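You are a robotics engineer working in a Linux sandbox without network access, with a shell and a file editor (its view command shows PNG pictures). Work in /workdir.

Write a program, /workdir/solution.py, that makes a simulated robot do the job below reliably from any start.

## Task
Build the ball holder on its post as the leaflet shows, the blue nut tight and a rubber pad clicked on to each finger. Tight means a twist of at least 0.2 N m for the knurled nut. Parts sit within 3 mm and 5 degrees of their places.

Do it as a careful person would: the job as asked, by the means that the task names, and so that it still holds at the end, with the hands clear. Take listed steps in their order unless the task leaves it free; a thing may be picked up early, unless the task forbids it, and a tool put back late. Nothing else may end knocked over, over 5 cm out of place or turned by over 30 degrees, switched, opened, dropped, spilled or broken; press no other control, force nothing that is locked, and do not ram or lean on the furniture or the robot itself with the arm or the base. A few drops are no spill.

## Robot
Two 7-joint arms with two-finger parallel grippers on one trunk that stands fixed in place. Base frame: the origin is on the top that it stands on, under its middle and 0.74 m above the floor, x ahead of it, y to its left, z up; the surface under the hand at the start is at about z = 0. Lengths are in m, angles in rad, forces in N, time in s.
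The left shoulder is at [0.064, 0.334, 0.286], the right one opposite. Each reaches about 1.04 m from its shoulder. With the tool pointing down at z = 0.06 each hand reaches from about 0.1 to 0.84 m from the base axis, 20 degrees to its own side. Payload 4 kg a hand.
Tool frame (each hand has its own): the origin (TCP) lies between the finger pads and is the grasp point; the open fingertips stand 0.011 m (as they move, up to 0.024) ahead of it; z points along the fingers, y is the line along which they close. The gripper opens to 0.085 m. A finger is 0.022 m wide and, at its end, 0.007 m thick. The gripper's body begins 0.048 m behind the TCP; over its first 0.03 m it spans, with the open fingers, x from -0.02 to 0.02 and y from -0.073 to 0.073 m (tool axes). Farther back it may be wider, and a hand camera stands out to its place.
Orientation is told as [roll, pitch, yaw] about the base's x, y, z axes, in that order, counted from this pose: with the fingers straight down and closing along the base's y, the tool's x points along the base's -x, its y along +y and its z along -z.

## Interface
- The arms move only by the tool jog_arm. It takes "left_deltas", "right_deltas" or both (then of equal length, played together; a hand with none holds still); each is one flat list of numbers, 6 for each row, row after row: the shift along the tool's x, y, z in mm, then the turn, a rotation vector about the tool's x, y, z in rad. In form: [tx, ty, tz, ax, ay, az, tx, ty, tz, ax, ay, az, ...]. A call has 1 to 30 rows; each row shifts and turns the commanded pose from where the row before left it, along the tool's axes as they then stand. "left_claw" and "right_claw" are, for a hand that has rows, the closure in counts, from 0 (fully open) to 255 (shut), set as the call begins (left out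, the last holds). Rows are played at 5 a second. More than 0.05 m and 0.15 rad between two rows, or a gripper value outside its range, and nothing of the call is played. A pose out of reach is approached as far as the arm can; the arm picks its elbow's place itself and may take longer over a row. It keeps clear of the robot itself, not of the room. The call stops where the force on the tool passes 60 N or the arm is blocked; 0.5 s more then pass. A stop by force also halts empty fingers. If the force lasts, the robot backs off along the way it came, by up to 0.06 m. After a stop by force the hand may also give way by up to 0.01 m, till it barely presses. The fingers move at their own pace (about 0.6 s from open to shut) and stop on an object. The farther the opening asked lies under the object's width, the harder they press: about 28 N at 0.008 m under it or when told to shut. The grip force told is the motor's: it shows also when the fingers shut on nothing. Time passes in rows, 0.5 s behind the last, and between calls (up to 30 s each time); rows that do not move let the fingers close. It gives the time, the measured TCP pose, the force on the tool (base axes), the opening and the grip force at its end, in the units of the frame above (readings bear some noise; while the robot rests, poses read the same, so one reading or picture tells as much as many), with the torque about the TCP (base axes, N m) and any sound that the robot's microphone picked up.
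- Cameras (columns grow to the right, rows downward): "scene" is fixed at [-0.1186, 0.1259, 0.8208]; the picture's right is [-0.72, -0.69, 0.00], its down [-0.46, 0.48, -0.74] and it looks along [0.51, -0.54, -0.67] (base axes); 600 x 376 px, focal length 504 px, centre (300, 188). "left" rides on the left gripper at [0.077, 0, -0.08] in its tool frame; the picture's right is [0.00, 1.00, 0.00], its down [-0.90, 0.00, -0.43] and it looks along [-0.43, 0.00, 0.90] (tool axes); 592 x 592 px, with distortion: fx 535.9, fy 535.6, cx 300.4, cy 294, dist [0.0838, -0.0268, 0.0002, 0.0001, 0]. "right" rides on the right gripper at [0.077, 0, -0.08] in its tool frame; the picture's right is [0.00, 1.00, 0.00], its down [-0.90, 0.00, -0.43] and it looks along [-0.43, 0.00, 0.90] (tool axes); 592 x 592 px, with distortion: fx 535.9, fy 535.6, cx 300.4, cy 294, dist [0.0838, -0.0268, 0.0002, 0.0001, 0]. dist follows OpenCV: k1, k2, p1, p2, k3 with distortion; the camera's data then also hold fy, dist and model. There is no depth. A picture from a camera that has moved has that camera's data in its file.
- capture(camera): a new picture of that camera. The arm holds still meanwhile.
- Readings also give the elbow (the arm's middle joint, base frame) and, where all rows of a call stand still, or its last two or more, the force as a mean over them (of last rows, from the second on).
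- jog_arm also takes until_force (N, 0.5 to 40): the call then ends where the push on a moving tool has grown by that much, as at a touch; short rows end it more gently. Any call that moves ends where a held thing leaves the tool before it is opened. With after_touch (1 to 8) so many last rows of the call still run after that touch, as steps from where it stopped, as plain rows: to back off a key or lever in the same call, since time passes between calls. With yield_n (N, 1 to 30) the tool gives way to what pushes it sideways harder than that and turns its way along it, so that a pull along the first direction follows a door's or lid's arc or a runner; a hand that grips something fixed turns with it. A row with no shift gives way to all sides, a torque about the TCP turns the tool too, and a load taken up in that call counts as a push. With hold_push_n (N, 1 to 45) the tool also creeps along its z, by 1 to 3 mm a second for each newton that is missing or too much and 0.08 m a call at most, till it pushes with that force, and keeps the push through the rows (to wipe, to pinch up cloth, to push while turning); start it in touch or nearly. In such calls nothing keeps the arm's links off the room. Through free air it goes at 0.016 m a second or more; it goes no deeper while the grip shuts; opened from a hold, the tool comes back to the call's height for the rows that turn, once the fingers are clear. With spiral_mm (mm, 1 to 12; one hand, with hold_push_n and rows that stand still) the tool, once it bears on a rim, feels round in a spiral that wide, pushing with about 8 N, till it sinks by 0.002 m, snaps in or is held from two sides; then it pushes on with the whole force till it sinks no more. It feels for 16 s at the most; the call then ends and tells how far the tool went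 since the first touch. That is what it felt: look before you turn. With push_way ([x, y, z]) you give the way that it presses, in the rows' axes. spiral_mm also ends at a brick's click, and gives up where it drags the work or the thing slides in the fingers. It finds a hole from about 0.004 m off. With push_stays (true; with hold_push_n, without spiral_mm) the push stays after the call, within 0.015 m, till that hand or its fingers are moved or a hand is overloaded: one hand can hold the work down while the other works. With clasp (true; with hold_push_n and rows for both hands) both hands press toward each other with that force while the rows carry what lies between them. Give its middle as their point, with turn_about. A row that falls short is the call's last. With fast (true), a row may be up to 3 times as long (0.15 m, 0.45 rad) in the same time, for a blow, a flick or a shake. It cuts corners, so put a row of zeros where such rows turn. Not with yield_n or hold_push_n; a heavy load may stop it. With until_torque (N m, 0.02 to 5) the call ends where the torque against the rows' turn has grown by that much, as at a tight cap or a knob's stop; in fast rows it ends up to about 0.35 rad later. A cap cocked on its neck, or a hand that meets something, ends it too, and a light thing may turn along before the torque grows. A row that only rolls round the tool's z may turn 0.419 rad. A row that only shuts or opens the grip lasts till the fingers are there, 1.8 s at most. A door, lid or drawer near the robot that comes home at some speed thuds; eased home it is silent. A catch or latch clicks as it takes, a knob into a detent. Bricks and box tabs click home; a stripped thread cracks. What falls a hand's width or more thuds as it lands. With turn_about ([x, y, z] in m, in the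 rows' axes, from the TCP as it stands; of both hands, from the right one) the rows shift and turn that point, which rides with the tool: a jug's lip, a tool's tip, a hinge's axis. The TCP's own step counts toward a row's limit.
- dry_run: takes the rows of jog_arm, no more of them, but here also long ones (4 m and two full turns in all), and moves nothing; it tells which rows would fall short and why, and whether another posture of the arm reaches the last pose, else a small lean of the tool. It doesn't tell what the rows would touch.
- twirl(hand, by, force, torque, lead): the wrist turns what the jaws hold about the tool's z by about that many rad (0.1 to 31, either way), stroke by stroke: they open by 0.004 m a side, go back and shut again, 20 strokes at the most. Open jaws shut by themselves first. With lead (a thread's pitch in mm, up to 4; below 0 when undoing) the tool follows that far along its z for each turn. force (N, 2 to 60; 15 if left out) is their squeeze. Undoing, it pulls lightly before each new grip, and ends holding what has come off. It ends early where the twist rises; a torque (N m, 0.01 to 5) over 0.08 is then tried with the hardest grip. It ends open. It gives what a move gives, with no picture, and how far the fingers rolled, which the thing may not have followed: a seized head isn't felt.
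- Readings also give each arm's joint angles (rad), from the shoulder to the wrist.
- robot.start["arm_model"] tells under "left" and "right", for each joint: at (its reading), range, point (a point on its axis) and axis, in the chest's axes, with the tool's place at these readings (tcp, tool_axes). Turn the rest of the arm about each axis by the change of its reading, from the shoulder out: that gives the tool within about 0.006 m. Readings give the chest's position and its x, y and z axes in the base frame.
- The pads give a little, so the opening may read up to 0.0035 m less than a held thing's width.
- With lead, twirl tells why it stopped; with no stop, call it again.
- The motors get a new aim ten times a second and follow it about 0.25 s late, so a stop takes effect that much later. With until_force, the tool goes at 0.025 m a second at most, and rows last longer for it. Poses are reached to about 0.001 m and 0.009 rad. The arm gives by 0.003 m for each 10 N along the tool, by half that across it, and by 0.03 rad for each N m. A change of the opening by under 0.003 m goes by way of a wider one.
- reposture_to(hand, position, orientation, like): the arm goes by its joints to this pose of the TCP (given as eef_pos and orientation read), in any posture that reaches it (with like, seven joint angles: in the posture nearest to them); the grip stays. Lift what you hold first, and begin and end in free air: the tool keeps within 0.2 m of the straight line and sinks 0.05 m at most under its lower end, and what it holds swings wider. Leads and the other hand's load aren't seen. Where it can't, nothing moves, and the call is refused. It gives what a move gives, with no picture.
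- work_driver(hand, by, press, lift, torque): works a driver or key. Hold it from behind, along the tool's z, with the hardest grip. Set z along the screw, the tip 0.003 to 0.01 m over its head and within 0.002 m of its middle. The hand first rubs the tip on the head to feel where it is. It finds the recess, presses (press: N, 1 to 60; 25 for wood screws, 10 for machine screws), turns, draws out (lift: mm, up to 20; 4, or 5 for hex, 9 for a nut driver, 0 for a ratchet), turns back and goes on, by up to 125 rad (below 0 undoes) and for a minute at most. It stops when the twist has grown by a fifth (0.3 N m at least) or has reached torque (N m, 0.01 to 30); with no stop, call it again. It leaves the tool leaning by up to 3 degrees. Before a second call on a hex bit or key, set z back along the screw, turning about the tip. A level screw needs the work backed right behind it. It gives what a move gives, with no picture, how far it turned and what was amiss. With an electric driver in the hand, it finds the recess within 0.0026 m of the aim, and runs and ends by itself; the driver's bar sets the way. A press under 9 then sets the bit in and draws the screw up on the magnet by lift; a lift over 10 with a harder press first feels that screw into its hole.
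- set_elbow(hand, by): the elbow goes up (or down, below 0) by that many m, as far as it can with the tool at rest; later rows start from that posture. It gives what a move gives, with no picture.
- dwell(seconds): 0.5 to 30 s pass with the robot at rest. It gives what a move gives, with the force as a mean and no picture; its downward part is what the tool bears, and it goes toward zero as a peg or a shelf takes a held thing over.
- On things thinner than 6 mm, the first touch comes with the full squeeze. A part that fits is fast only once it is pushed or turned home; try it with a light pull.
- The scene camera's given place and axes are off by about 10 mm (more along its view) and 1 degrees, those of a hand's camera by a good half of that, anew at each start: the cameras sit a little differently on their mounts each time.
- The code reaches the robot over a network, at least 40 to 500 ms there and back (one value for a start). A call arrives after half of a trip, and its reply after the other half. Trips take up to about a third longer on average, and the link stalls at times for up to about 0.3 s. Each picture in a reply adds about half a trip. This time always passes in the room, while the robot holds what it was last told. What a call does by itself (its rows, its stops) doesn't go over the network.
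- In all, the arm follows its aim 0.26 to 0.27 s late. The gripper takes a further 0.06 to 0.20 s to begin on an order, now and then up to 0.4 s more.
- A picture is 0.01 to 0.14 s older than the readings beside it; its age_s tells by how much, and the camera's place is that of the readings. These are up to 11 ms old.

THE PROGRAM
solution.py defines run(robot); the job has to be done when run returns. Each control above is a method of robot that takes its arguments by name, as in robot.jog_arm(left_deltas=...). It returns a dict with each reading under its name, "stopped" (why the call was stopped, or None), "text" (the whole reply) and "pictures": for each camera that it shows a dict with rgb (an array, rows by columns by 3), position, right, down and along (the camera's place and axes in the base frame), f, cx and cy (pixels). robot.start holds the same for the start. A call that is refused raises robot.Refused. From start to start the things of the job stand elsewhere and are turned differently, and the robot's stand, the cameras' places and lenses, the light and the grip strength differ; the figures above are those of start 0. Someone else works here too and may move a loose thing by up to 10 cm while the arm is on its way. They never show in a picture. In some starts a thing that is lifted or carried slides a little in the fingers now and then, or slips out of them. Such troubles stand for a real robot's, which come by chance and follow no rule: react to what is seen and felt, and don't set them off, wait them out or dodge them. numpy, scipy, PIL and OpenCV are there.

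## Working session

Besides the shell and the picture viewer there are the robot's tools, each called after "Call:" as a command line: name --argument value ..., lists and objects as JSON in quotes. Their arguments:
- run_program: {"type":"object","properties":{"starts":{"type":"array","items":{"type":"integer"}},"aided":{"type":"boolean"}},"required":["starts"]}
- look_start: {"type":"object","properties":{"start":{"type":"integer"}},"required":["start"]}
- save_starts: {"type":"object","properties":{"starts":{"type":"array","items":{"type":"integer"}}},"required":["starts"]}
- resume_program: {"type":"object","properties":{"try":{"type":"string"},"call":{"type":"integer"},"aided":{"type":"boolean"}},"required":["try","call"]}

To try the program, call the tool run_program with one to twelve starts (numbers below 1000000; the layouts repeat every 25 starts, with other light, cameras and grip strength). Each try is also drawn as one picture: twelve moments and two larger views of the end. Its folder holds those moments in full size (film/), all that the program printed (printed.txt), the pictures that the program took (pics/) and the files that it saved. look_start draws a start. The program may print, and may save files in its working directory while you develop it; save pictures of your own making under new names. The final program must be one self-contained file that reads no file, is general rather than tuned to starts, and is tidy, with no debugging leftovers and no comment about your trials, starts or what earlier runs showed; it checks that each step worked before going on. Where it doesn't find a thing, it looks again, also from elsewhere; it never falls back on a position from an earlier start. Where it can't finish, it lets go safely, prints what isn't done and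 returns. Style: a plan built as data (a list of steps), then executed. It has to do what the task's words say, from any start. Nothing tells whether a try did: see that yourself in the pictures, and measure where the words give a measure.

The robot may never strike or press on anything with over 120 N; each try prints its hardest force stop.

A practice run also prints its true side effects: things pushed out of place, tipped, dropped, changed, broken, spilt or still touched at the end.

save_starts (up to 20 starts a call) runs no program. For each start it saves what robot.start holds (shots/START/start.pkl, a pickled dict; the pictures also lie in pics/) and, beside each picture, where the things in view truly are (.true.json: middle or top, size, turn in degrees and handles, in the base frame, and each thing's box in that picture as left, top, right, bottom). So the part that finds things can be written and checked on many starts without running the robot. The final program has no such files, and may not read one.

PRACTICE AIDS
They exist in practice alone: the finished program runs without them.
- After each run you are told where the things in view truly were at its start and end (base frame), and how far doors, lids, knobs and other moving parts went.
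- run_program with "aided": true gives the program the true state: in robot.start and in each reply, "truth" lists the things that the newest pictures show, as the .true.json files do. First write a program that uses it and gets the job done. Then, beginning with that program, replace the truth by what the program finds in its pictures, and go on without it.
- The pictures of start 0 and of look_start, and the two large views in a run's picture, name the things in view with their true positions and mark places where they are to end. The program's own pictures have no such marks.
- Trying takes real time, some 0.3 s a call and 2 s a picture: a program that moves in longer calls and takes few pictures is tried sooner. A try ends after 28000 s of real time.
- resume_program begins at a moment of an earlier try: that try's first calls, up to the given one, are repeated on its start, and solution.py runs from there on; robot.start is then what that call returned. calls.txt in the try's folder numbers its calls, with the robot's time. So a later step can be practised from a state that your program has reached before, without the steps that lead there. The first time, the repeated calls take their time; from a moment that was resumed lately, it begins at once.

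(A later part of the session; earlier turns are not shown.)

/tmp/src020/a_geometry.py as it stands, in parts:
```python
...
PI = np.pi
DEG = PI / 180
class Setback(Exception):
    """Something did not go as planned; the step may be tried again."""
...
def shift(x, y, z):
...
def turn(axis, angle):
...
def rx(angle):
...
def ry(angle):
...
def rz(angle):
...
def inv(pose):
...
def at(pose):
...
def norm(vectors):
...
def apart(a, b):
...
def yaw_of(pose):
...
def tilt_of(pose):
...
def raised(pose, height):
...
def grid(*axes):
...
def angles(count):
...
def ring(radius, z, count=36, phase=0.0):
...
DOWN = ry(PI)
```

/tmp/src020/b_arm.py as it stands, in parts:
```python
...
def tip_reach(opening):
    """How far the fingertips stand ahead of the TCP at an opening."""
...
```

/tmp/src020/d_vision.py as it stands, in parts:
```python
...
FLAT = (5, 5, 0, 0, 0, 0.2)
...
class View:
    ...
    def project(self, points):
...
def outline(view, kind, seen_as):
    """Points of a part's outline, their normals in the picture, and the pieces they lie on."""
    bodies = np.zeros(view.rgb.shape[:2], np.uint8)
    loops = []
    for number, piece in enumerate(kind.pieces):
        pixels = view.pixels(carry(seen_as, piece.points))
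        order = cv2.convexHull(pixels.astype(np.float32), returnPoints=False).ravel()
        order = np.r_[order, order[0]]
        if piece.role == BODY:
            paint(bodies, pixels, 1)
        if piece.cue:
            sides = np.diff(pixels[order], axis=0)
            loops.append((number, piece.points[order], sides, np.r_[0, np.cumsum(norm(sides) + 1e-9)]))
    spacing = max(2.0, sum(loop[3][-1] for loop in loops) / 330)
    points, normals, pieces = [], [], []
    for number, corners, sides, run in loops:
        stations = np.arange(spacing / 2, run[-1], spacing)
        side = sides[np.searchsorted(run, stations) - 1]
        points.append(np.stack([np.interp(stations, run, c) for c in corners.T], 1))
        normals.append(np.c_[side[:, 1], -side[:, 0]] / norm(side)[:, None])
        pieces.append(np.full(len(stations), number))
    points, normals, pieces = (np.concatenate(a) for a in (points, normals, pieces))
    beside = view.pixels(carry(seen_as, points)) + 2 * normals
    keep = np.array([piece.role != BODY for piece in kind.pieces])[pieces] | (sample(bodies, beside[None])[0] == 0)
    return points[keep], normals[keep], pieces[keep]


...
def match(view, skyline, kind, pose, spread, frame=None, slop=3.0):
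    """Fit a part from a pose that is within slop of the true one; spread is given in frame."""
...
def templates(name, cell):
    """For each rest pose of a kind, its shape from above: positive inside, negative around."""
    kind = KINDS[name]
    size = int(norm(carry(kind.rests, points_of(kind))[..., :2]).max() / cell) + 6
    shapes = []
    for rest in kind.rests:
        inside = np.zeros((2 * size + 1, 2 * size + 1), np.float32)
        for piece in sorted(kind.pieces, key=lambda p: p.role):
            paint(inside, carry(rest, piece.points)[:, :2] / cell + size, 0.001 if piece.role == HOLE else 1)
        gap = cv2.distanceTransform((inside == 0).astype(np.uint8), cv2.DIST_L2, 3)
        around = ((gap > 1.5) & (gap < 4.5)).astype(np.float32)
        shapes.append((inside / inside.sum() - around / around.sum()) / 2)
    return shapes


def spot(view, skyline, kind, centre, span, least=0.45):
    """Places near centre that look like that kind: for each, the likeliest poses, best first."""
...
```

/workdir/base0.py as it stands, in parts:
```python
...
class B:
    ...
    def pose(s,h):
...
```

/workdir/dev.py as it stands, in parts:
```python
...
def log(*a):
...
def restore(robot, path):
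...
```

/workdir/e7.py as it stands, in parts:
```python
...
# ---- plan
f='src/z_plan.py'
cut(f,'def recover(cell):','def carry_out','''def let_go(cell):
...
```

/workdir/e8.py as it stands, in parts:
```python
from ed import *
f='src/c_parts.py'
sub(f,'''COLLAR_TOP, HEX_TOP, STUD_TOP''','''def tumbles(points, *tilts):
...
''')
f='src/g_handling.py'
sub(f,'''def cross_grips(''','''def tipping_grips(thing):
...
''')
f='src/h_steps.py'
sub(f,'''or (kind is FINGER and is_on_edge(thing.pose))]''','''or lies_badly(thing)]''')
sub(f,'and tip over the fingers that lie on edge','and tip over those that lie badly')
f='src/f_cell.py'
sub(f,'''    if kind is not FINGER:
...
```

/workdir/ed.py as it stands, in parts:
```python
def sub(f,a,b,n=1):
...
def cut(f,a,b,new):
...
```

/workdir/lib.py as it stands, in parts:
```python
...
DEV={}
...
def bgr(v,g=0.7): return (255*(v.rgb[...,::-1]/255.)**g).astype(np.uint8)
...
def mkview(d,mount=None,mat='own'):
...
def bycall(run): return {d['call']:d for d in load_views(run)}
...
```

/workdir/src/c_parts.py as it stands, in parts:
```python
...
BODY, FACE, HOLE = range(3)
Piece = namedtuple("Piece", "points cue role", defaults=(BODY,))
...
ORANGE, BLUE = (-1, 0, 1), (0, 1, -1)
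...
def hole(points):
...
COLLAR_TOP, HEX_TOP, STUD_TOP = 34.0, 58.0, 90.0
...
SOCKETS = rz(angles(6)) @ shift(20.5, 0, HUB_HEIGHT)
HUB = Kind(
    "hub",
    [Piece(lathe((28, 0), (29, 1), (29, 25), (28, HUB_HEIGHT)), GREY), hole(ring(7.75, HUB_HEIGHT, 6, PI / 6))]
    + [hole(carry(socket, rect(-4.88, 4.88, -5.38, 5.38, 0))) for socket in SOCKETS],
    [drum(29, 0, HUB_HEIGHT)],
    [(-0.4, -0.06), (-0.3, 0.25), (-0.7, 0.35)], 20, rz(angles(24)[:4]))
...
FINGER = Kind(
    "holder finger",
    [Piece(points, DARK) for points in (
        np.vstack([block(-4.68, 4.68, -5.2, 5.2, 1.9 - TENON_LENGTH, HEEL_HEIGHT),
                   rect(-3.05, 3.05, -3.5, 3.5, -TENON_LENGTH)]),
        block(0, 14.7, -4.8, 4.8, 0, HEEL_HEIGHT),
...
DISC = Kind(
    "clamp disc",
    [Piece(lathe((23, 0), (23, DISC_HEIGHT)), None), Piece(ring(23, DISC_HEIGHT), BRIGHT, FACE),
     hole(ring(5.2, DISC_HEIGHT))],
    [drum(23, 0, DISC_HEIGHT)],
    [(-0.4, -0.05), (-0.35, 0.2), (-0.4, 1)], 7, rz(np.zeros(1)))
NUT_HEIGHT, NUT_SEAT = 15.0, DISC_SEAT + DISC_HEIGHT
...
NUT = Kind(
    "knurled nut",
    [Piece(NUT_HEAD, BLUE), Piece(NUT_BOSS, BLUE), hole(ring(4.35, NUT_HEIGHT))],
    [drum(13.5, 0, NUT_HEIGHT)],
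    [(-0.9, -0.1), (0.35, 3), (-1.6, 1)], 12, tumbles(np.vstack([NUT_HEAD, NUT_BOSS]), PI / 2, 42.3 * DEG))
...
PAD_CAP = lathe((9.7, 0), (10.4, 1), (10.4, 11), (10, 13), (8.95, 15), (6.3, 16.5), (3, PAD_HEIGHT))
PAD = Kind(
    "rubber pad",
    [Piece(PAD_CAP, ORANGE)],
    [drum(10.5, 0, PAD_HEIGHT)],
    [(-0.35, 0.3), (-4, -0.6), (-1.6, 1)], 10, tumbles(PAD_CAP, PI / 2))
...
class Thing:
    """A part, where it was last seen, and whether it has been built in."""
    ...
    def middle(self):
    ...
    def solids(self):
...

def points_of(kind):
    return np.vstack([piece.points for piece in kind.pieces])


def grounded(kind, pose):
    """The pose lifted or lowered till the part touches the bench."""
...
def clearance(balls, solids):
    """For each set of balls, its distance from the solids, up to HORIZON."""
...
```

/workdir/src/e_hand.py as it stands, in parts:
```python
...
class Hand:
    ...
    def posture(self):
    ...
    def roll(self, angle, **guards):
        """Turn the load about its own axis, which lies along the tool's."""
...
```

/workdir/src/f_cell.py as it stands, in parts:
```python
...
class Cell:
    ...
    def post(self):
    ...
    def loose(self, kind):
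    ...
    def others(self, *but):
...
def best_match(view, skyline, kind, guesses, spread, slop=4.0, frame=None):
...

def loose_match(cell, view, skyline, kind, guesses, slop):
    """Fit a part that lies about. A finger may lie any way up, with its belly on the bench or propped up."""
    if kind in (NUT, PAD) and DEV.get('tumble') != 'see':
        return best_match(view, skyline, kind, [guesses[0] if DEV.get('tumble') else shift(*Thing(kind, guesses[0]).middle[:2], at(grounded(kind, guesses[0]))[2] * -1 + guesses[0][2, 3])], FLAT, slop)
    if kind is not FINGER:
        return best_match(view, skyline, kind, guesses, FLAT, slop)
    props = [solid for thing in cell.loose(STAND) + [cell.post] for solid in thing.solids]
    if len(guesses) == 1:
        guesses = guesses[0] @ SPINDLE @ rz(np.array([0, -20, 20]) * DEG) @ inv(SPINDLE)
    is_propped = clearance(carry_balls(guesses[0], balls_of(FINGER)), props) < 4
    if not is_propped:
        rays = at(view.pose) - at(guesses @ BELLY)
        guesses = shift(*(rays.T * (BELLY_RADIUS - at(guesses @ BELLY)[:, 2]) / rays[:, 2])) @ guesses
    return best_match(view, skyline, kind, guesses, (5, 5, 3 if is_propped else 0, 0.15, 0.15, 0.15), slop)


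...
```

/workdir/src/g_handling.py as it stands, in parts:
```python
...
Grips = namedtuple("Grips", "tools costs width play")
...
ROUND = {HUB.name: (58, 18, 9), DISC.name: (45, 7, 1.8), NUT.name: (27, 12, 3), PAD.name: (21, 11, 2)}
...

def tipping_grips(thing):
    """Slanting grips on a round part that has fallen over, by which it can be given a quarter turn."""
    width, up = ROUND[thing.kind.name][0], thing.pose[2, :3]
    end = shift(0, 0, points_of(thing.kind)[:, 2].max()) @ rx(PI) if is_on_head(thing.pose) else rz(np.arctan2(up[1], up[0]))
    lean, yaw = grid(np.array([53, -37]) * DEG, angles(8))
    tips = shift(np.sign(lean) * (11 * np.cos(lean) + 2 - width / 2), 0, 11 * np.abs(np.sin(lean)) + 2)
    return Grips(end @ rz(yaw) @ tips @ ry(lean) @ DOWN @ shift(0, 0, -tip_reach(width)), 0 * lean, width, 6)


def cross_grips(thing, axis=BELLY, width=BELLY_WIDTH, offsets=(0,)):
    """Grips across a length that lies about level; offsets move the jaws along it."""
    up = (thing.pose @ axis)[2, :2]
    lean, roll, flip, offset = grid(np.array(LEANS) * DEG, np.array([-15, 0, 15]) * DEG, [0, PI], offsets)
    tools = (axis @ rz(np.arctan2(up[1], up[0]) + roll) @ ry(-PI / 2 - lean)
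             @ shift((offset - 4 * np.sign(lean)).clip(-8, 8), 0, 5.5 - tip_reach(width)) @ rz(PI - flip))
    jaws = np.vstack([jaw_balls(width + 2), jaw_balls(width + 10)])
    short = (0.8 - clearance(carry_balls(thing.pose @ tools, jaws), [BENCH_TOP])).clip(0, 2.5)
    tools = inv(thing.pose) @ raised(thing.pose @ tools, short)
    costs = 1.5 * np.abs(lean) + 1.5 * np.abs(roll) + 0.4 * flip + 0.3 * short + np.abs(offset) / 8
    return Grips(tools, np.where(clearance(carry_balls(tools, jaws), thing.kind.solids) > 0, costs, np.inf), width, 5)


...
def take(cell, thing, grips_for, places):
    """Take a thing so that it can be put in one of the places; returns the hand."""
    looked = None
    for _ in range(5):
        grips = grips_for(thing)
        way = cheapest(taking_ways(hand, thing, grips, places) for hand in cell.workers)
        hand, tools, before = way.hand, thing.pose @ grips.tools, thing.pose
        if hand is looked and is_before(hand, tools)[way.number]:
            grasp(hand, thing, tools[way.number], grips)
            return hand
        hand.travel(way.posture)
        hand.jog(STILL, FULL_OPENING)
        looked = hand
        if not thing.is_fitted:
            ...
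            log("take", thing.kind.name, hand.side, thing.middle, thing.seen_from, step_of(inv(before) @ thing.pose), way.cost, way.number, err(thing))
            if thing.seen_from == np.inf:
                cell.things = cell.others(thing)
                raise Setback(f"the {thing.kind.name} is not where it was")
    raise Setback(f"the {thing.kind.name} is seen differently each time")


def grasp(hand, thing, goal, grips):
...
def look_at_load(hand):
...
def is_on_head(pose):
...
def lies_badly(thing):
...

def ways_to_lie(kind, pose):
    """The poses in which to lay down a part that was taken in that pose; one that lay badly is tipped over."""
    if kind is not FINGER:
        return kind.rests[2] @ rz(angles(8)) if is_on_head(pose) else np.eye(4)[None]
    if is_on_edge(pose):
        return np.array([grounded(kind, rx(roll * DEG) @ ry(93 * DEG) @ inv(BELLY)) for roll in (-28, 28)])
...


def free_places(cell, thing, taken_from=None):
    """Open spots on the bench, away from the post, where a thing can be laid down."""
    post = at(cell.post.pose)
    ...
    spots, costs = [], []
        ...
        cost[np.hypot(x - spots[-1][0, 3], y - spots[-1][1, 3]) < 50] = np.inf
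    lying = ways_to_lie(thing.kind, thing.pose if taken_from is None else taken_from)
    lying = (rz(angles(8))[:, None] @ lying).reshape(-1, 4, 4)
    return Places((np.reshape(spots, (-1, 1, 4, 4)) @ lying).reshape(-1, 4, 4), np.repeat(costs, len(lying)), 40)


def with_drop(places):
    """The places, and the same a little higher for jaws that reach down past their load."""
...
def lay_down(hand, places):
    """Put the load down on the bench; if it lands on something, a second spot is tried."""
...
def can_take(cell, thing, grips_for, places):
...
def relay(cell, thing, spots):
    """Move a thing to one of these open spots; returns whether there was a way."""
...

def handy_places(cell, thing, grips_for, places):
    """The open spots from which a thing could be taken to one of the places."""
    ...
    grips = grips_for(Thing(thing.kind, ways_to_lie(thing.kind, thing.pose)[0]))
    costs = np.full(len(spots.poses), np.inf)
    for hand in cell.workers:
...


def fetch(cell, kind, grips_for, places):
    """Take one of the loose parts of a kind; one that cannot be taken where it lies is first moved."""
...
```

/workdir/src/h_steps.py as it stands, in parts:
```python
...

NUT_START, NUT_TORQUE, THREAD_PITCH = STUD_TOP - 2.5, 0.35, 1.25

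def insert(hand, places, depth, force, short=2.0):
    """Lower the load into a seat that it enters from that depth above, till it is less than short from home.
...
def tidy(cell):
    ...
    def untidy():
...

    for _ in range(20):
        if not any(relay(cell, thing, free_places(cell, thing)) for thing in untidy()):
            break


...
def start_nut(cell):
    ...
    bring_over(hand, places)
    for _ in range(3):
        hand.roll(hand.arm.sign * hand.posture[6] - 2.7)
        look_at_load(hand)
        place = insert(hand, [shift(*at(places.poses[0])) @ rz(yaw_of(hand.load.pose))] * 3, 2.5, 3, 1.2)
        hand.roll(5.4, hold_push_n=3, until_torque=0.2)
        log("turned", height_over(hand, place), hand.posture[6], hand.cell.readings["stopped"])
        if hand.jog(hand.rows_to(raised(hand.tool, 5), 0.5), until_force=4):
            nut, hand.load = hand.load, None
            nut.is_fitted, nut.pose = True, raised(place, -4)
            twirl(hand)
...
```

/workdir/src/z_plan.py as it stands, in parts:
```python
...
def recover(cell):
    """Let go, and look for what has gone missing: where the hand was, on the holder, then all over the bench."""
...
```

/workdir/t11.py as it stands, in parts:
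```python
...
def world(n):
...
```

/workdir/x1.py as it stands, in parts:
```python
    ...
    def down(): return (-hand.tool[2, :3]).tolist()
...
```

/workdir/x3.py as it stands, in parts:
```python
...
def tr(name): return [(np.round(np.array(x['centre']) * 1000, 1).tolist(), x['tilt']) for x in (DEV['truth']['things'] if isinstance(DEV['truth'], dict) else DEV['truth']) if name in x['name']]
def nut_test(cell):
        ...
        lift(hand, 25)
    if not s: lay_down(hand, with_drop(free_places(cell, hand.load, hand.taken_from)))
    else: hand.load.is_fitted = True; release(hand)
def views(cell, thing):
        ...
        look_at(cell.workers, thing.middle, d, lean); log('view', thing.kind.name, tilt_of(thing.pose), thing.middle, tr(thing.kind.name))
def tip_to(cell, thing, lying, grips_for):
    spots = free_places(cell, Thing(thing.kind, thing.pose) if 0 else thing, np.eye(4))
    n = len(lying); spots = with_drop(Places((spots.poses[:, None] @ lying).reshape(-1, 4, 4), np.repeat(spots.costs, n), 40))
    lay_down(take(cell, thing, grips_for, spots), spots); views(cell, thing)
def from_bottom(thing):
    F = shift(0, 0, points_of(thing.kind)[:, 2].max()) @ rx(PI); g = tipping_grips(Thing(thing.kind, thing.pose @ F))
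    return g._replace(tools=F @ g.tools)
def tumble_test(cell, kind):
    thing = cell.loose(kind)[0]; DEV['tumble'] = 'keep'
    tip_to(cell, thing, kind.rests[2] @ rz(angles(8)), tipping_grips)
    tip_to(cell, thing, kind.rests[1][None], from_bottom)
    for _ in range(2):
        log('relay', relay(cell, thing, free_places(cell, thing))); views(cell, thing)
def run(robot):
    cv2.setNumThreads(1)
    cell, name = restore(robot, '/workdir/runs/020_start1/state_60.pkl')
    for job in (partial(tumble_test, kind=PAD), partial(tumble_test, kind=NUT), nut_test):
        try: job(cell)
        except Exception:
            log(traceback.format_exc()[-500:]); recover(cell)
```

View /workdir/view/a.png

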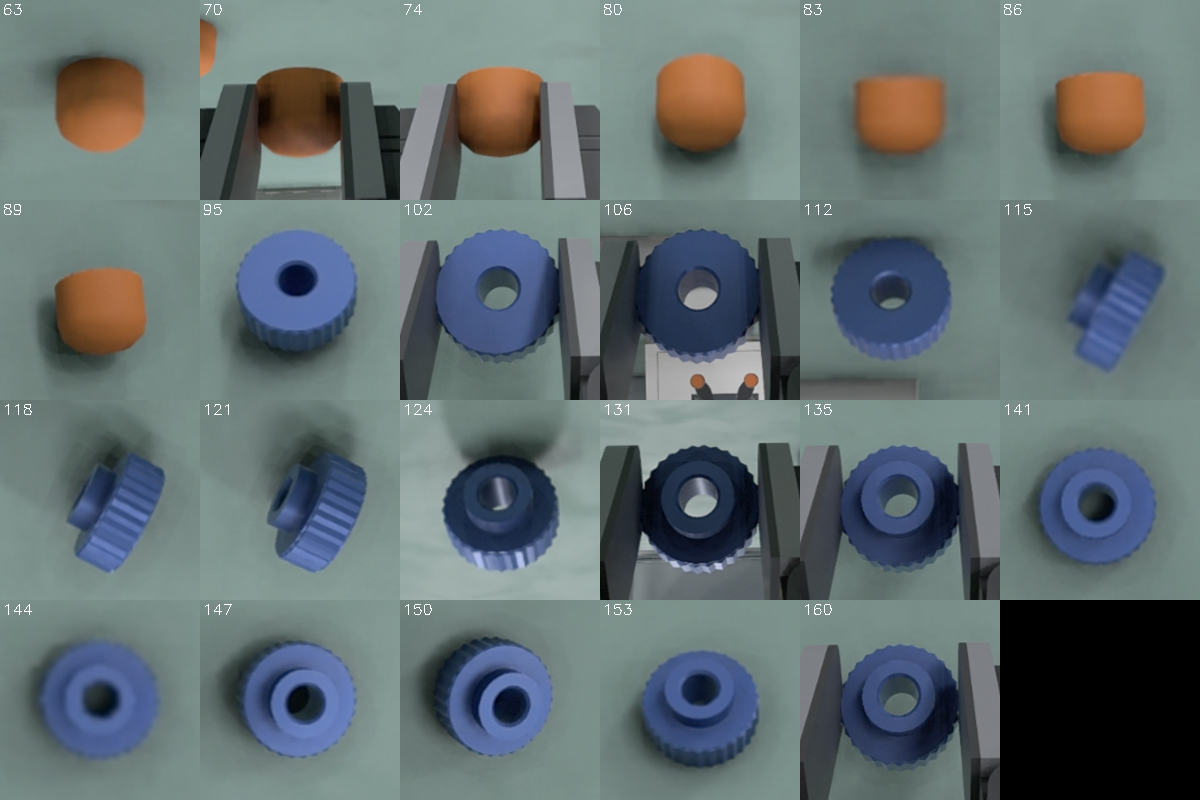

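```bash
cd /workdir; cat > e9.py <<'E'
from ed import *
f='src/c_parts.py'
sub(f,"hole(ring(4.35, NUT_HEIGHT))],","hole(ring(4.35, NUT_HEIGHT)), hole(ring(4.35, 0))],")
sub(f,"[Piece(PAD_CAP, ORANGE)],","[Piece(PAD_CAP, ORANGE), hole(ring(4.3, 0))],")
sub(f,'''def points_of(kind):''','''def shown_pieces(kind, toward_eye):
    """The numbers of the pieces that show from a side: the bodies, and the rims on the end that faces it."""
    return [number for number, piece in enumerate(kind.pieces)
            if piece.role == BODY or toward_eye[2] * (1 if piece.points[0, 2] else -1) > 0.2 * norm(toward_eye)]


def points_of(kind):''')
f='src/d_vision.py'
sub(f,'''    for number, piece in enumerate(kind.pieces):
        pixels = view''','''    for number in shown_pieces(kind, at(inv(seen_as))):
        piece = kind.pieces[number]
        pixels = view''')
sub(f,'''        for piece in sorted(kind.pieces, key=lambda p: p.role):
''','''        for piece in (kind.pieces[number] for number in shown_pieces(kind, rest[2, :3])):
''')
f='src/g_handling.py'
sub(f,"np.array([53, -37]) * DEG","np.array([65, 53, -37, -25]) * DEG")
sub(f,"0 * lean, width, 6)","np.abs(np.abs(lean) - PI / 4), width, 6)")
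sub('x3.py',"for job in (partial(tumble_test, kind=PAD), partial(tumble_test, kind=NUT), nut_test):","for job in (nut_test, partial(tumble_test, kind=PAD), partial(tumble_test, kind=NUT)):")
sub('x3.py',"thing = cell.loose(kind)[0]; DEV","thing = min(cell.loose(kind), key=lambda t: t.middle[1]); DEV")
E
python e9.py; python build.py dev x3.py
cat > t38.py <<'E'
from t11 import *
rng=np.random.default_rng(1)
for n in (0,5,20,21):
    cell=world(n); hub=cell.loose(HUB)[0]; hub.pose=cell.post.pose@shift(0,0,34)@rz(PI/6); hub.is_fitted=True
    for k,x in enumerate(cell.loose(FINGER)): x.pose=hub.pose@SOCKETS[k]; x.is_fitted=True
    cell.things=cell.others(*cell.loose(DISC),*cell.loose(NUT),*cell.loose(PAD)[:3]); t=cell.loose(PAD)[0]; out=''; t0=time.time()
    while len(out)<12:
        p=at(cell.post.pose)[:2]+rng.uniform([-150,-280],[150,280])
        t.pose=shift(*p,0)@rz(rng.uniform(0,7))@PAD.rests[2]
        if p[0]<140 or clearance(np.r_[t.middle,14][None],cell.solids([t]))<0: continue
        ok=can_take(cell,t,tipping_grips,with_drop(free_places(cell,t)))
        out+=('+' if ok else '-') if apart(t.pose,cell.post.pose)>130 else ('o' if ok else 'x')
    print(n,out,'%.0f'%(time.time()-t0))
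E
python t38.py
```

```text
1967 lines
0 --x--++x-++o 3
5 ----+-x+o-+o 2
20 -+x+++x-+o-o 2
21 --o-oxxo-x++ 2
```

Call:
resume_program --try "020_start1" --call 60 --aided true

```text
start 1: the program ran to its end; ended at 522 s after 217 calls; force stops 0; side effects: none; picture: runs/022_start1/film.png
truly, at the start (base frame, m): holder hub middle [0.288, 0.136, 0.013], turned -113.0 degrees; holder finger middle [0.106, 0.115, 0.009], turned 87.0 degrees; holder finger middle [0.349, 0.38, 0.01], turned 129.0 degrees; holder finger middle [0.131, -0.011, 0.01], turned -128.0 degrees; holder finger middle [0.488, 0.079, 0.009], turned -147.0 degrees; holder finger middle [0.236, 0.026, 0.011], turned 171.0 degrees; holder finger middle [0.489, -0.198, 0.009], turned -85.0 degrees; clamp disc middle [0.164, -0.194, 0.004], turned -160.0 degrees; knurled nut middle [0.254, -0.117, 0.008], turned -87.0 degrees; rubber pad middle [0.113, 0.268, 0.009], turned -131.0 degrees; rubber pad middle [0.218, 0.198, 0.009], turned 87.0 degrees; rubber pad middle [0.261, 0.22, 0.009], turned 64.0 degrees; rubber pad middle [0.31, -0.284, 0.009], turned -10.0 degrees; rubber pad middle [0.364, -0.314, 0.009], turned -170.0 degrees; rubber pad middle [0.444, -0.03, 0.009], turned 128.0 degrees; finger stand middle [0.39, -0.195, 0.011], turned -90.0 degrees
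truly, at the end (base frame, m): holder hub middle [0.288, 0.136, 0.013], turned -113.0 degrees; holder finger middle [0.106, 0.115, 0.009], turned 87.0 degrees; holder finger middle [0.349, 0.38, 0.01], turned 129.0 degrees; holder finger middle [0.131, -0.011, 0.01], turned -128.0 degrees; holder finger middle [0.488, 0.079, 0.009], turned -147.0 degrees; holder finger middle [0.236, 0.026, 0.011], turned 171.0 degrees; clamp disc middle [0.164, -0.194, 0.004], turned -160.0 degrees; knurled nut middle [0.164, -0.096, 0.014], turned 90.0 degrees; rubber pad middle [0.113, 0.268, 0.009], turned -131.0 degrees; rubber pad middle [0.218, 0.198, 0.009], turned 87.0 degrees; rubber pad middle [0.261, 0.22, 0.009], turned 64.0 degrees; rubber pad middle [0.31, -0.284, 0.009], turned -10.0 degrees; rubber pad middle [0.376, -0.34, 0.01], turned 1.0 degrees; rubber pad middle [0.444, -0.03, 0.009], turned 128.0 degrees; finger stand middle [0.39, -0.195, 0.011], turned -90.0 degrees; sight tube middle [0.288, 0.529, 0.038], turned 180.0 degrees
t 521.8 cpu 40 calls 274
```

```bash
cd /workdir; cat runs/022_start1/log.txt | cut -c1-230 | grep -v '^  *[~^]*$' | grep -v '^  \|carry\|^$' | head -90
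```

```text
[63 108] take knurled nut left [ 254.38 -117.63    6.  ] 204.24 [-0.19 -0.8   0.    0.    0.   -0.18] 1.38 10 E[ 0.4 -0.6 -0.5  0.   0. ]
[67 116] grasp knurled nut 27.50 [-0.5 -1.   0.7]
[70 118] hold knurled nut (0.79, 0.78) 0.78 [ 0. -0. -0. -0. -0.  0.] E[ 0.2 -0.3 -0.8  0.  -2. ]
[72 122] unwound [ 1.75  0.8   1.44  1.92 -0.85  1.23 -1.83] 
[74 123] hold knurled nut (0.92, 0.92) 0.78 [ 0. -0.  0. -0.  0.  0.] E[ 0.1 -0.1 -0.3  0.  -1.7]
[76 130] touch -5.00
[77 131] seat -4.10 False
[77 131] set -4.10
[78 140] turned 0 [ 0.38 -0.03 -5.4  -0.    0.01  0.89] 2.51 [1.  3.3 2.9] 
[79 142]  pull -5.40 stopped in row 7 (left hand): the force on the tool changed by as much as was asked; the commanded pose now lies on the row's line, as far along as the tool got
[80 147] back -4.30 [-0.3  1.1  2.7]
[81 151]  pull 2.60 None
[83 155] unwound [ 1.73  1.17  1.79  1.94 -1.13  1.63 -2.52] 
[85 156] hold knurled nut (0.96, 0.97) 0.77 [ 0. -0.  0.  0. -0. -0.] E[-0.1  0.6 -0.6  0.  -0.6]
[88 162] touch -3.50
[89 164] seat -3.90 False
[89 164] set -3.90
[90 166] turned 0 [-0.19 -0.33 -4.1   0.   -0.   -0.9 ] -1.68 [-1.9  1.3  2.9] 
[91 168]  pull -4.10 stopped in row 3 (left hand): the force on the tool changed by as much as was asked; the commanded pose now lies on the row's line, as far along as the tool got
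[92 170] back -3.80 [-1.1  0.1 -0.6]
[93 174]  pull 4.60 None
[95 177] unwound [ 1.74  1.18  1.8   1.93 -1.12  1.63 -2.7 ] 
[97 178] hold knurled nut (0.93, 0.94) 0.77 [ 0. -0.  0.  0. -0. -0.] E[ 0.  -0.  -0.1  0.   0.4]
[100 184] touch -3.60
[101 186] seat -3.90 False
[101 186] set -3.90
[102 188] turned 0 [ 0.05 -0.25 -4.1  -0.   -0.   -0.9 ] -1.83 [2.4 2.  4.6] 
[103 190]  pull -4.10 stopped in row 6 (left hand): the force on the tool changed by as much as was asked; the commanded pose now lies on the row's line, as far along as the tool got
[104 192] back -3.90 [ 0.6  0.7 -0.2]
[105 196]  pull 5.00 None
[107 199] unwound [ 1.72  1.22  1.84  1.93 -1.15  1.68 -2.72] 
[109 200] hold knurled nut (0.94, 0.95) 0.78 [-0.  0.  0. -0.  0.  0.] E[-0.6  0.   0.4  0.   0.1]
[112 207] touch -3.60
[113 208] seat -3.90 False
[113 208] set -3.90
[114 210] turned 0 [-0.03 -0.42 -4.2   0.   -0.   -0.9 ] -1.85 [-0.1  4.5  2.4] 
[115 212]  pull -4.20 stopped in row 5 (left hand): the force on the tool changed by as much as was asked; the commanded pose now lies on the row's line, as far along as the tool got
[116 214] back -3.90 [0.9 2.5 0.1]
[117 218]  pull 4.70 None
[119 221] unwound [ 1.72  1.21  1.83  1.93 -1.14  1.68 -2.71] 
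[121 222] hold knurled nut (0.96, 0.97) 0.78 [0. 0. 0. 0. 0. 0.] E[-0.7 -0.2 -0.1  0.   0.3]
[124 229] touch -5.50
[125 230] seat -3.80 False
[125 230] set -3.80
[126 239] turned 0 [ 0.14  0.04 -4.9   0.    0.01  0.88] 1.86 [-0.4 -0.2  2.9] 
[127 241]  pull -4.90 stopped in row 5 (left hand): the force on the tool changed by as much as was asked; the commanded pose now lies on the row's line, as far along as the tool got
[128 246] back -3.80 [-0.3 -0.3  2.3]
[129 251]  pull 3.20 None
[133 257] hold knurled nut (0.94, 0.95) 0.74 [-0.  0.  0. -0. -0.  0.] E[-0.1  0.7  0.4  0.   0.1]
[135 262] relay knurled nut [494.67 -99.73   6.3 ] 0.30
[142 277] take rubber pad left [ 363.92 -313.53    5.  ] 205.57 [ 0.11  0.91  0.    0.    0.   -0.02] 2.72 22 E[-0.1  0.5 -0.3  0.   0. ]
[146 288] grasp rubber pad 20.30 [ 1.2 -0.6  1.1]
[149 290] hold rubber pad (0.88, 0.89) 0.63 [ 0. -0. -0.  0. -0.  0.] E[ 0.   0.5  0.5  0.  -1. ]
[150 290] REFUSED reposture_to left [ 0.51  1.13 -0.7   1.6  -2.59  0.15 -2.78] from None it found no way there; nothing moved
[150 290] REFUSED reposture_to left [ 0.73  1.   -0.36  1.61 -1.94  0.23 -2.09] from None it found no way there; nothing moved
[154 303] hold rubber pad (0.87, 0.87) 0.64 [-0. -0. -0.  0.  0. -0.] E[-0.2 -0.3  1.3  0.   0.2]
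[156 308] relay rubber pad [ 374.97 -343.64   11.23] 0.81
[165 332] view rubber pad 1.57 [ 375.96 -343.97   10.4 ] (((113.00, 268.00, 9.00), 0), ((218.00, 198.00, 9.00), 0), ((310.00, -284.00, 9.00), 0), ((376.00, -340.00, 10.00), 90), ((444.00, -30.00, 9.00), 0))
[168 336] view rubber pad 1.57 [ 375.96 -343.97   10.4 ] (((113.00, 268.00, 9.00), 0), ((218.00, 198.00, 9.00), 0), ((310.00, -284.00, 9.00), 0), ((376.00, -340.00, 10.00), 90))
[171 338] view rubber pad 1.57 [ 375.96 -343.97   10.4 ] (((113.00, 268.00, 9.00), 0), ((218.00, 198.00, 9.00), 0), ((310.00, -284.00, 9.00), 0), ((376.00, -340.00, 10.00), 90))
[171 338] ne], from_bottom)
<run_path>.OutOfReach: no way to reach it
[176 349] take knurled nut right [ 494.96 -100.28    6.  ] 211.69 [ 0.36 -0.48 -0.    0.    0.    0.04] 2.01 14 E[-0.  -0.3 -0.5  0.   0. ]
[180 360] grasp knurled nut 27.60 [0.2 0.3 1.1]
[183 363] hold knurled nut (0.55, 0.70) 0.83 [ 0.7   0.2  -1.19 -0.01  4.39 -0.36] E[ 0.6 -0.5  0.8  0.   2.4]
[187 372] hold knurled nut (0.71, 0.74) 0.82 [ 0.  0.  0. -0.  0. -0.] E[-0.6  0.7  0.7  0.  -4. ]
[189 376] relay knurled nut [ 496.56 -100.81   14.82] 1.22
[196 387] view knurled nut 1.57 [ 497.99 -104.56   13.6 ] (((496.00, -103.00, 14.00), 90))
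[199 391] view knurled nut 1.57 [ 497.99 -104.56   13.6 ] (((496.00, -103.00, 14.00), 90))
[202 394] view knurled nut 1.57 [ 497.99 -104.56   13.6 ] (((496.00, -103.00, 14.00), 90))
[205 398] take knurled nut right [ 496.79 -103.92   13.6 ] 199.01 [-0.54  0.    1.3  -0.    0.02 -0.  ] 4.79 0 E[-0.2  0.2 -0.4  0.   0. ]
[209 406] grasp knurled nut 27.90 [-0.2  0.  -0.3]
[212 408] hold knurled nut (0.65, 0.83) 0.89 [ 1.05  0.34 -2.17 -0.   -2.04 -0.1 ] E[ 1.1 -1.1  1.2  0.  -2.4]
[216 417] hold knurled nut (0.78, 0.77) 0.89 [ 0. -0. -0.  0.  0. -0.] E[ 0.8 -0.7  1.6  0.   3. ]
[218 422] relay knurled nut [164.48 -99.99  11.6 ] 2.60
[225 435] view knurled nut 3.14 [163.09 -99.23   9.  ] (((164.00, -100.00, 8.00), 177))
[229 441] view knurled nut 3.14 [163.09 -99.23   9.  ] (((164.00, -100.00, 8.00), 177))
[232 444] view knurled nut 3.14 [163.09 -99.23   9.  ] (((164.00, -100.00, 8.00), 177))
[235 456] take knurled nut right [163.24 -99.18   9.  ] 197.51 [-0.14 -0.08  0.    0.    0.    0.01] 2.70 2 E[-0.8  0.8 -0.5  0.   3. ]
[239 466] grasp knurled nut 27.50 [-0.1 -0.8  0.4]
[242 469] hold knurled nut (0.68, 0.79) 0.86 [ 0. -0.  0. -0.  0.  0.] E[-0.1 -0.3  0.1  0.   0. ]
[243 469] REFUSED reposture_to right [ 0.24  0.7  -0.7   2.19  0.15  0.69 -1.  ] from None it found no way there; nothing moved
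[246 478] hold knurled nut (0.68, 0.78) 0.86 [ 0.  0.  0.  0.  0. -0.] E[-0.3  0.3 -0.8  0.   0.1]
[248 483] relay knurled nut [165.92 -99.22  13.53] -0.10
[252 489] relay True
[256 497] view knurled nut 1.57 [165.75 -96.21  13.6 ] (((164.00, -96.00, 14.00), 90))
[260 503] view knurled nut 1.57 [165.75 -96.21  13.6 ] (((164.00, -96.00, 14.00), 90))
[263 506] view knurled nut 1.57 [165.75 -96.21  13.6 ] (((164.00, -96.00, 14.00), 90))
[263 506] relay False
[267 512] view knurled nut 1.57 [165.75 -96.21  13.6 ] (((164.00, -96.00, 14.00), 90))
```

```bash
cd /workdir; cat > e10.py <<'E'
from ed import *
f='src/g_handling.py'
cut(f,'def tipping_grips(thing):','def cross_grips(','''def tipping_grips(thing):
    """Slanting grips on a round part that has fallen over, by which it can be given a quarter turn."""
    width = ROUND[thing.kind.name][0]
    end = shift(0, 0, points_of(thing.kind)[:, 2].max()) @ rx(PI) if is_on_head(thing.pose) else np.eye(4)
    lean, yaw = grid(np.array([90, 65, 53, -37, -25, -90]) * DEG, angles(8))
    tips = shift(np.sign(lean) * (11 * np.cos(lean) + 2 - width / 2), 0, 11 * np.abs(np.sin(lean)) + 2)
    tools = end @ rz(yaw) @ tips @ ry(lean) @ DOWN @ shift(0, 0, -tip_reach(width))
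    return Grips(tools, np.abs(np.abs(lean) - PI / 4), width, 6)


''')
sub(f,'''        return kind.rests[2] @ rz(angles(8)) if is_on_head(pose) else np.eye(4)[None]
''','''        return on_its_side(kind) if is_on_head(pose) else np.eye(4)[None]
''')
sub(f,'''def ways_to_lie(kind, pose):''','''def on_its_side(kind):
    return kind.rests[2] @ rz(angles(8))


def ways_to_lie(kind, pose):''')
sub(f,'''def free_places(cell, thing, taken_from=None):
    """Open spots on the bench, away from the post, where a thing can be laid down."""''','''def free_places(cell, thing, lying):
    """Open spots on the bench, away from the post, where a thing can be laid down in one of these poses."""''')
sub(f,'''    lying = ways_to_lie(thing.kind, thing.pose if taken_from is None else taken_from)
''','')
cut(f,'def handy_places(','    costs = np.full(len(spots.poses)','''def handy_places(cell, thing, grips_for, places, lying=None):
    """The open spots from which a thing could be taken to one of the places."""
    lying = ways_to_lie(thing.kind, thing.pose) if lying is None else lying
    spots, grips = free_places(cell, thing, lying), grips_for(Thing(thing.kind, lying[0]))
''')
sub(f,'''def fetch(cell, kind''','''def lay_better(cell, thing):
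    """Move a thing to an open spot. A fallen round part that cannot be righted as it lies is first turned about."""
    spots = free_places(cell, thing, ways_to_lie(thing.kind, thing.pose))
    if relay(cell, thing, spots):
        return True
    return (thing.kind is not FINGER and lies_badly(thing)
            and relay(cell, thing, handy_places(cell, thing, tipping_grips, with_drop(spots), on_its_side(thing.kind))))


def fetch(cell, kind''')
sub(f,'''            if thing.seen_from == np.inf:
                cell.things = cell.others(thing)
                raise Setback(f"the {thing.kind.name} is not where it was")
''','''            if thing.seen_from == np.inf:
                cell.things = cell.others(thing)
                raise Setback(f"the {thing.kind.name} is not where it was")
            if abs(tilt_of(thing.pose) - tilt_of(before)) > 0.7:
                raise Setback(f"the {thing.kind.name} lies another way up than it seemed")
''')
sub('src/h_steps.py',"relay(cell, thing, free_places(cell, thing)) for thing in untidy()","lay_better(cell, thing) for thing in untidy()")
sub('src/z_plan.py',"free_places(cell, hand.load, hand.taken_from)","free_places(cell, hand.load, ways_to_lie(hand.load.kind, hand.taken_from))")
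f='src/h_steps.py'
sub(f,"STUD_TOP - 2.5, 0.35","STUD_TOP - 6.4, 0.35")
cut(f,'    for _ in range(3):\n        hand.roll','        log("turned"','''    for _ in range(3):
        hand.roll(min(hand.arm.sign * hand.posture[6] + 0.8, 0))
        look_at_load(hand)
        place = shift(*at(places.poses[0])) @ rz(yaw_of(hand.load.pose))
        insert(hand, [place] * 3, STUD_TOP - NUT_START, 3, 1.5)
        hand.roll(1.9, hold_push_n=3, until_torque=0.2)
''')
sub(f,"raised(place, -4)","raised(place, -2)")
f='src/f_cell.py'
cut(f,"    if kind in (NUT, PAD) and DEV","    if kind is not FINGER:",'''    if kind in (NUT, PAD):
        return tumbled_match(view, skyline, kind, guesses, slop)
''')
sub(f,'''def loose_match(''','''def tumbled_match(view, skyline, kind, guesses, slop):
    """Fit a small round part. It lies as it was last known to, else upright, unless it is plainly seen not to."""
    def merit(m):
        return m.support + 0.1 * (len(shown_pieces(kind, at(inv(m.pose) @ view.pose))) - 1)

    floor = guesses[0][2, 3] - grounded(kind, guesses[0])[2, 3]
    lies = shift(*Thing(kind, guesses[0]).middle[:2], floor) @ kind.rests
    usual = best_match(view, skyline, kind, guesses if len(guesses) == 1 else lies[:1], FLAT, slop)
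    toward_eye = at(view.pose) - at(usual.pose)
    if usual.seen < 0.9 or toward_eye[2] < 0.8 * norm(toward_eye):
        return usual
    others = [match(view, skyline, kind, lie, FLAT, slop=slop) for lie in lies[:2 if usual.support > 0.9 else None]]
    other = best_match(view, skyline, kind, [max(others, key=merit).pose], FLAT, 2)
    log("lie", kind.name, tilt_of(usual.pose), usual.support, tilt_of(other.pose), other.support) if other.support > 0.7 and abs(tilt_of(usual.pose) - tilt_of(other.pose)) > 0.1 else None
    return other if other.support > 0.75 and merit(other) > merit(usual) + 0.05 else usual


def loose_match(''')
cut('x3.py','def tip_to(','def from_bottom','''def tip_to(cell, thing, lying, grips_for):
    spots = with_drop(free_places(cell, thing, lying))
    if not can_take(cell, thing, grips_for, spots):
        log('turn about', relay(cell, thing, handy_places(cell, thing, grips_for, spots, on_its_side(thing.kind))))
    lay_down(take(cell, thing, grips_for, spots), spots)
''')
cut('x3.py','def tumble_test(',None,'''def tumble_test(cell, kind):
    thing = min(cell.loose(kind), key=lambda t: t.middle[1])
    tip_to(cell, thing, on_its_side(kind), tipping_grips)
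    tip_to(cell, thing, kind.rests[1][None], from_bottom)
    views(cell, thing); cell.things = cell.others(thing); recover(cell)
    for _ in range(4):
        bad = [t for t in cell.loose(kind) if lies_badly(t)]; log('bad', [(t.middle, tilt_of(t.pose)) for t in bad], tr(kind.name))
        if not bad: break
        log('better', lay_better(cell, bad[0]))
def run(robot):
    cv2.setNumThreads(1)
    cell, name = restore(robot, '/workdir/runs/020_start1/state_60.pkl')
    for job in (partial(tumble_test, kind=PAD), partial(tumble_test, kind=NUT)):
        try: job(cell)
        except Exception:
            log(traceback.format_exc()[-500:]); recover(cell)
''')
sub('t38.py',"ok=can_take(cell,t,tipping_grips,with_drop(free_places(cell,t)))","sp=with_drop(free_places(cell,t,np.eye(4)[None])); ok=can_take(cell,t,tipping_grips,sp) or can_take(cell,t,tipping_grips,with_drop(handy_places(cell,t,tipping_grips,sp,on_its_side(PAD))))")
E
python e10.py; python build.py dev x3.py; python t38.py
```

```text
2004 lines
Still running in the background as job /tmp/bash_jobs.1000/8a63d8e3b0b8 (pid 6946).
```

Call:
resume_program --try "020_start1" --call 60 --aided true

```text
start 1: the program ran to its end; ended at 424 s after 142 calls; force stops 0; side effects: none; picture: runs/023_start1/film.png
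truly, at the start (base frame, m): holder hub middle [0.288, 0.136, 0.013], turned -113.0 degrees; holder finger middle [0.106, 0.115, 0.009], turned 87.0 degrees; holder finger middle [0.349, 0.38, 0.01], turned 129.0 degrees; holder finger middle [0.131, -0.011, 0.01], turned -128.0 degrees; holder finger middle [0.488, 0.079, 0.009], turned -147.0 degrees; holder finger middle [0.236, 0.026, 0.011], turned 171.0 degrees; holder finger middle [0.489, -0.198, 0.009], turned -85.0 degrees; clamp disc middle [0.164, -0.194, 0.004], turned -160.0 degrees; knurled nut middle [0.254, -0.117, 0.008], turned -87.0 degrees; rubber pad middle [0.113, 0.268, 0.009], turned -131.0 degrees; rubber pad middle [0.218, 0.198, 0.009], turned 87.0 degrees; rubber pad middle [0.261, 0.22, 0.009], turned 64.0 degrees; rubber pad middle [0.31, -0.284, 0.009], turned -10.0 degrees; rubber pad middle [0.364, -0.314, 0.009], turned -170.0 degrees; rubber pad middle [0.444, -0.03, 0.009], turned 128.0 degrees; finger stand middle [0.39, -0.195, 0.011], turned -90.0 degrees
truly, at the end (base frame, m): holder hub middle [0.288, 0.136, 0.013], turned -113.0 degrees; holder finger middle [0.106, 0.115, 0.009], turned 87.0 degrees; holder finger middle [0.349, 0.38, 0.01], turned 129.0 degrees; holder finger middle [0.131, -0.011, 0.01], turned -128.0 degrees; holder finger middle [0.488, 0.079, 0.009], turned -147.0 degrees; holder finger middle [0.236, 0.026, 0.011], turned 171.0 degrees; holder finger middle [0.489, -0.198, 0.009], turned -85.0 degrees; clamp disc middle [0.164, -0.194, 0.004], turned -160.0 degrees; knurled nut middle [0.255, -0.191, 0.008], turned -90.0 degrees; rubber pad middle [0.113, 0.268, 0.009], turned -131.0 degrees; rubber pad middle [0.218, 0.198, 0.009], turned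 87.0 degrees; rubber pad middle [0.261, 0.22, 0.009], turned 64.0 degrees; rubber pad middle [0.31, -0.284, 0.009], turned -10.0 degrees; rubber pad middle [0.376, -0.34, 0.009], turned -89.0 degrees; rubber pad middle [0.444, -0.03, 0.009], turned 128.0 degrees; finger stand middle [0.39, -0.195, 0.011], turned -90.0 degrees
t 423.8 cpu 92 calls 201
```

```bash
cd /workdir; cat /tmp/bash_jobs.1000/8a63d8e3b0b8/stdout; cat /tmp/bash_jobs.1000/8a63d8e3b0b8/stderr | tail -5; cat runs/023_start1/log.txt | cut -c1-200 | grep -v '^  *[~^]*$' | grep -v '^  \|carry\|^$\| hold ' | head -70
```

```text
2004 lines
0 -+x--++x+++o 104
5 -+++++x+o++o 222
20 ++x+++x-+o+o 173
21 ++o+oxxo+x++ 237
[63 116] take rubber pad left [ 364.39 -313.7     5.  ] 205.93 [0.58 0.71 0.   0.   0.   0.06] 2.46 29 E[ 0.4  0.3 -0.3  0.   0. ]
[67 128] grasp rubber pad 19.80 [ 0.2 -0.6 -0.7]
[72 137] REFUSED reposture_to left [ 0.91  0.98  0.    1.61  1.17 -0.57 -0.66] from (0.72, 0.45, 0.03, 1.10, 0.30, 0.17, -1.02) it found no way there; nothing moved
[77 147] relay rubber pad [ 374.52 -343.17   10.99] 0.59
[87 200] take rubber pad right [ 374.06 -344.34   10.36] 213.06 [ 0.1  -0.1   0.3  -0.01 -0.01  0.  ] 3.50 17 E[0.1 0.4 0.4 0.  4. ]
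[91 208] grasp rubber pad 19.90 [ 0.  -1.2  0.4]
[99 221] relay rubber pad [ 372.47 -337.34   10.57] 0.17
[103 228] turn about True
[109 246] take rubber pad left [ 372.73 -337.76   10.36] 195.18 [ 0.03 -0.03  0.14 -0.   -0.   -0.  ] 2.23 23 E[-0.7 -0.4  0.4  0.   4. ]
[113 256] grasp rubber pad 19.20 [-0.1  0.5  0.1]
[122 270] relay rubber pad [ 375.44 -339.9    12.77] 0.37
[126 277] lie rubber pad 0.00 0.87 3.14 0.76
[129 281] view rubber pad 0.00 [ 374.2  -341.32    5.  ] (((113.00, 268.00, 9.00), 0), ((218.00, 198.00, 9.00), 0), ((310.00, -284.00, 9.00), 0), ((376.00, -340.00, 9.00), 180))
[132 284] view rubber pad 0.00 [ 374.2  -341.32    5.  ] (((113.00, 268.00, 9.00), 0), ((218.00, 198.00, 9.00), 0), ((310.00, -284.00, 9.00), 0), ((376.00, -340.00, 9.00), 180))
[135 288] view rubber pad 0.00 [ 374.2  -341.32    5.  ] (((113.00, 268.00, 9.00), 0), ((218.00, 198.00, 9.00), 0), ((310.00, -284.00, 9.00), 0), ((376.00, -340.00, 9.00), 180))
[140 297] lie rubber pad 0.00 1.00 3.14 1.00
[140 297] new rubber pad [ 375.77 -340.06   12.4 ] 1.00 1.00 0
[140 297] bad (([ 375.77 -340.06   12.4 ], 3.14)) (((113.00, 268.00, 9.00), 0), ((218.00, 198.00, 9.00), 0), ((310.00, -284.00, 9.00), 0), ((376.00, -340.00, 9.00), 180))
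[143 312] take rubber pad left [ 374.24 -341.94    5.  ] 211.23 [ 1.84 -1.58 17.4   0.27 -3.13 -0.  ] 1.25 21 E[  -1.8   -1.9   -0.3    0.  -180. ]
[143 312] 0]))
<run_path>.Setback: the rubber pad lies another way up than it seemed
[148 323] take knurled nut left [ 254.14 -117.46    6.  ] 207.97 [ 1.51 -3.12  0.    0.    0.   -0.02] 1.76 16 E[ 0.1 -0.5 -0.5  0.   0. ]
[152 334] grasp knurled nut 26.50 [ 0.2  0.9 -0.4]
[161 351] relay knurled nut [ 256.94 -129.86   14.84] 1.24
[168 370] take knurled nut left [ 259.26 -129.79   13.6 ] 197.78 [0.   1.36 2.36 0.11 0.   0.  ] 3.59 16 E[-0.2  0.1 -0.4  0.   0. ]
[172 380] grasp knurled nut 27.20 [ 0.3 -0.5  0.4]
[181 396] relay knurled nut [ 254.14 -190.69   12.14] 3.14
[185 402] lie knurled nut 0.00 0.48 3.14 0.83
[189 410] view knurled nut 3.14 [ 254.8  -190.55    9.  ] (((255.00, -191.00, 8.00), 180))
[192 413] view knurled nut 3.14 [ 254.8  -190.55    9.  ] (((255.00, -191.00, 8.00), 180))
[195 416] view knurled nut 3.14 [ 254.8  -190.55    9.  ] (((255.00, -191.00, 8.00), 180))
[201 424] new knurled nut [ 254.71 -190.96    6.  ] 1.00 1.00 0
[201 424] lie rubber pad 0.00 1.00 3.14 0.96
[201 424] bad () (((255.00, -191.00, 8.00), 180))
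```

```bash
cd /workdir; rm -f view/*; cat > t37.py <<'E'
from lib import *
run=sys.argv[1]; D=bycall(run); ims=[]
for a in sys.argv[2:]:
    k,x,y=map(float,a.split(':')); d=D[int(k)]; v=mkview(d); P=np.array([x,y,9])
    c=v.project(P[None])[0]; r=int(20*v.focal[0]/norm(P-at(v.pose)))
    im=cv2.getRectSubPix(bgr(v,0.7),(2*r,2*r),tuple(map(float,c))); im=cv2.resize(im,(240,240),interpolation=cv2.INTER_CUBIC)
    e=at(v.pose)-P; cv2.putText(im,'%d %.0fmm %.0fdeg'%(k,norm(e),np.arccos(e[2]/norm(e))/DEG),(2,14),0,0.5,(255,255,255)); ims.append(im)
while len(ims)%5: ims.append(ims[0]*0)
cv2.imwrite('view/a.png',np.vstack([np.hstack(ims[i:i+5]) for i in range(0,len(ims),5)]))
E
python t37.py 023_start1 126:376:-340 129:376:-340 132:376:-340 135:376:-340 140:376:-340 143:376:-340 201:376:-340 185:255:-191 201:255:-191 148:254:-117
```

```text
(no output)
```

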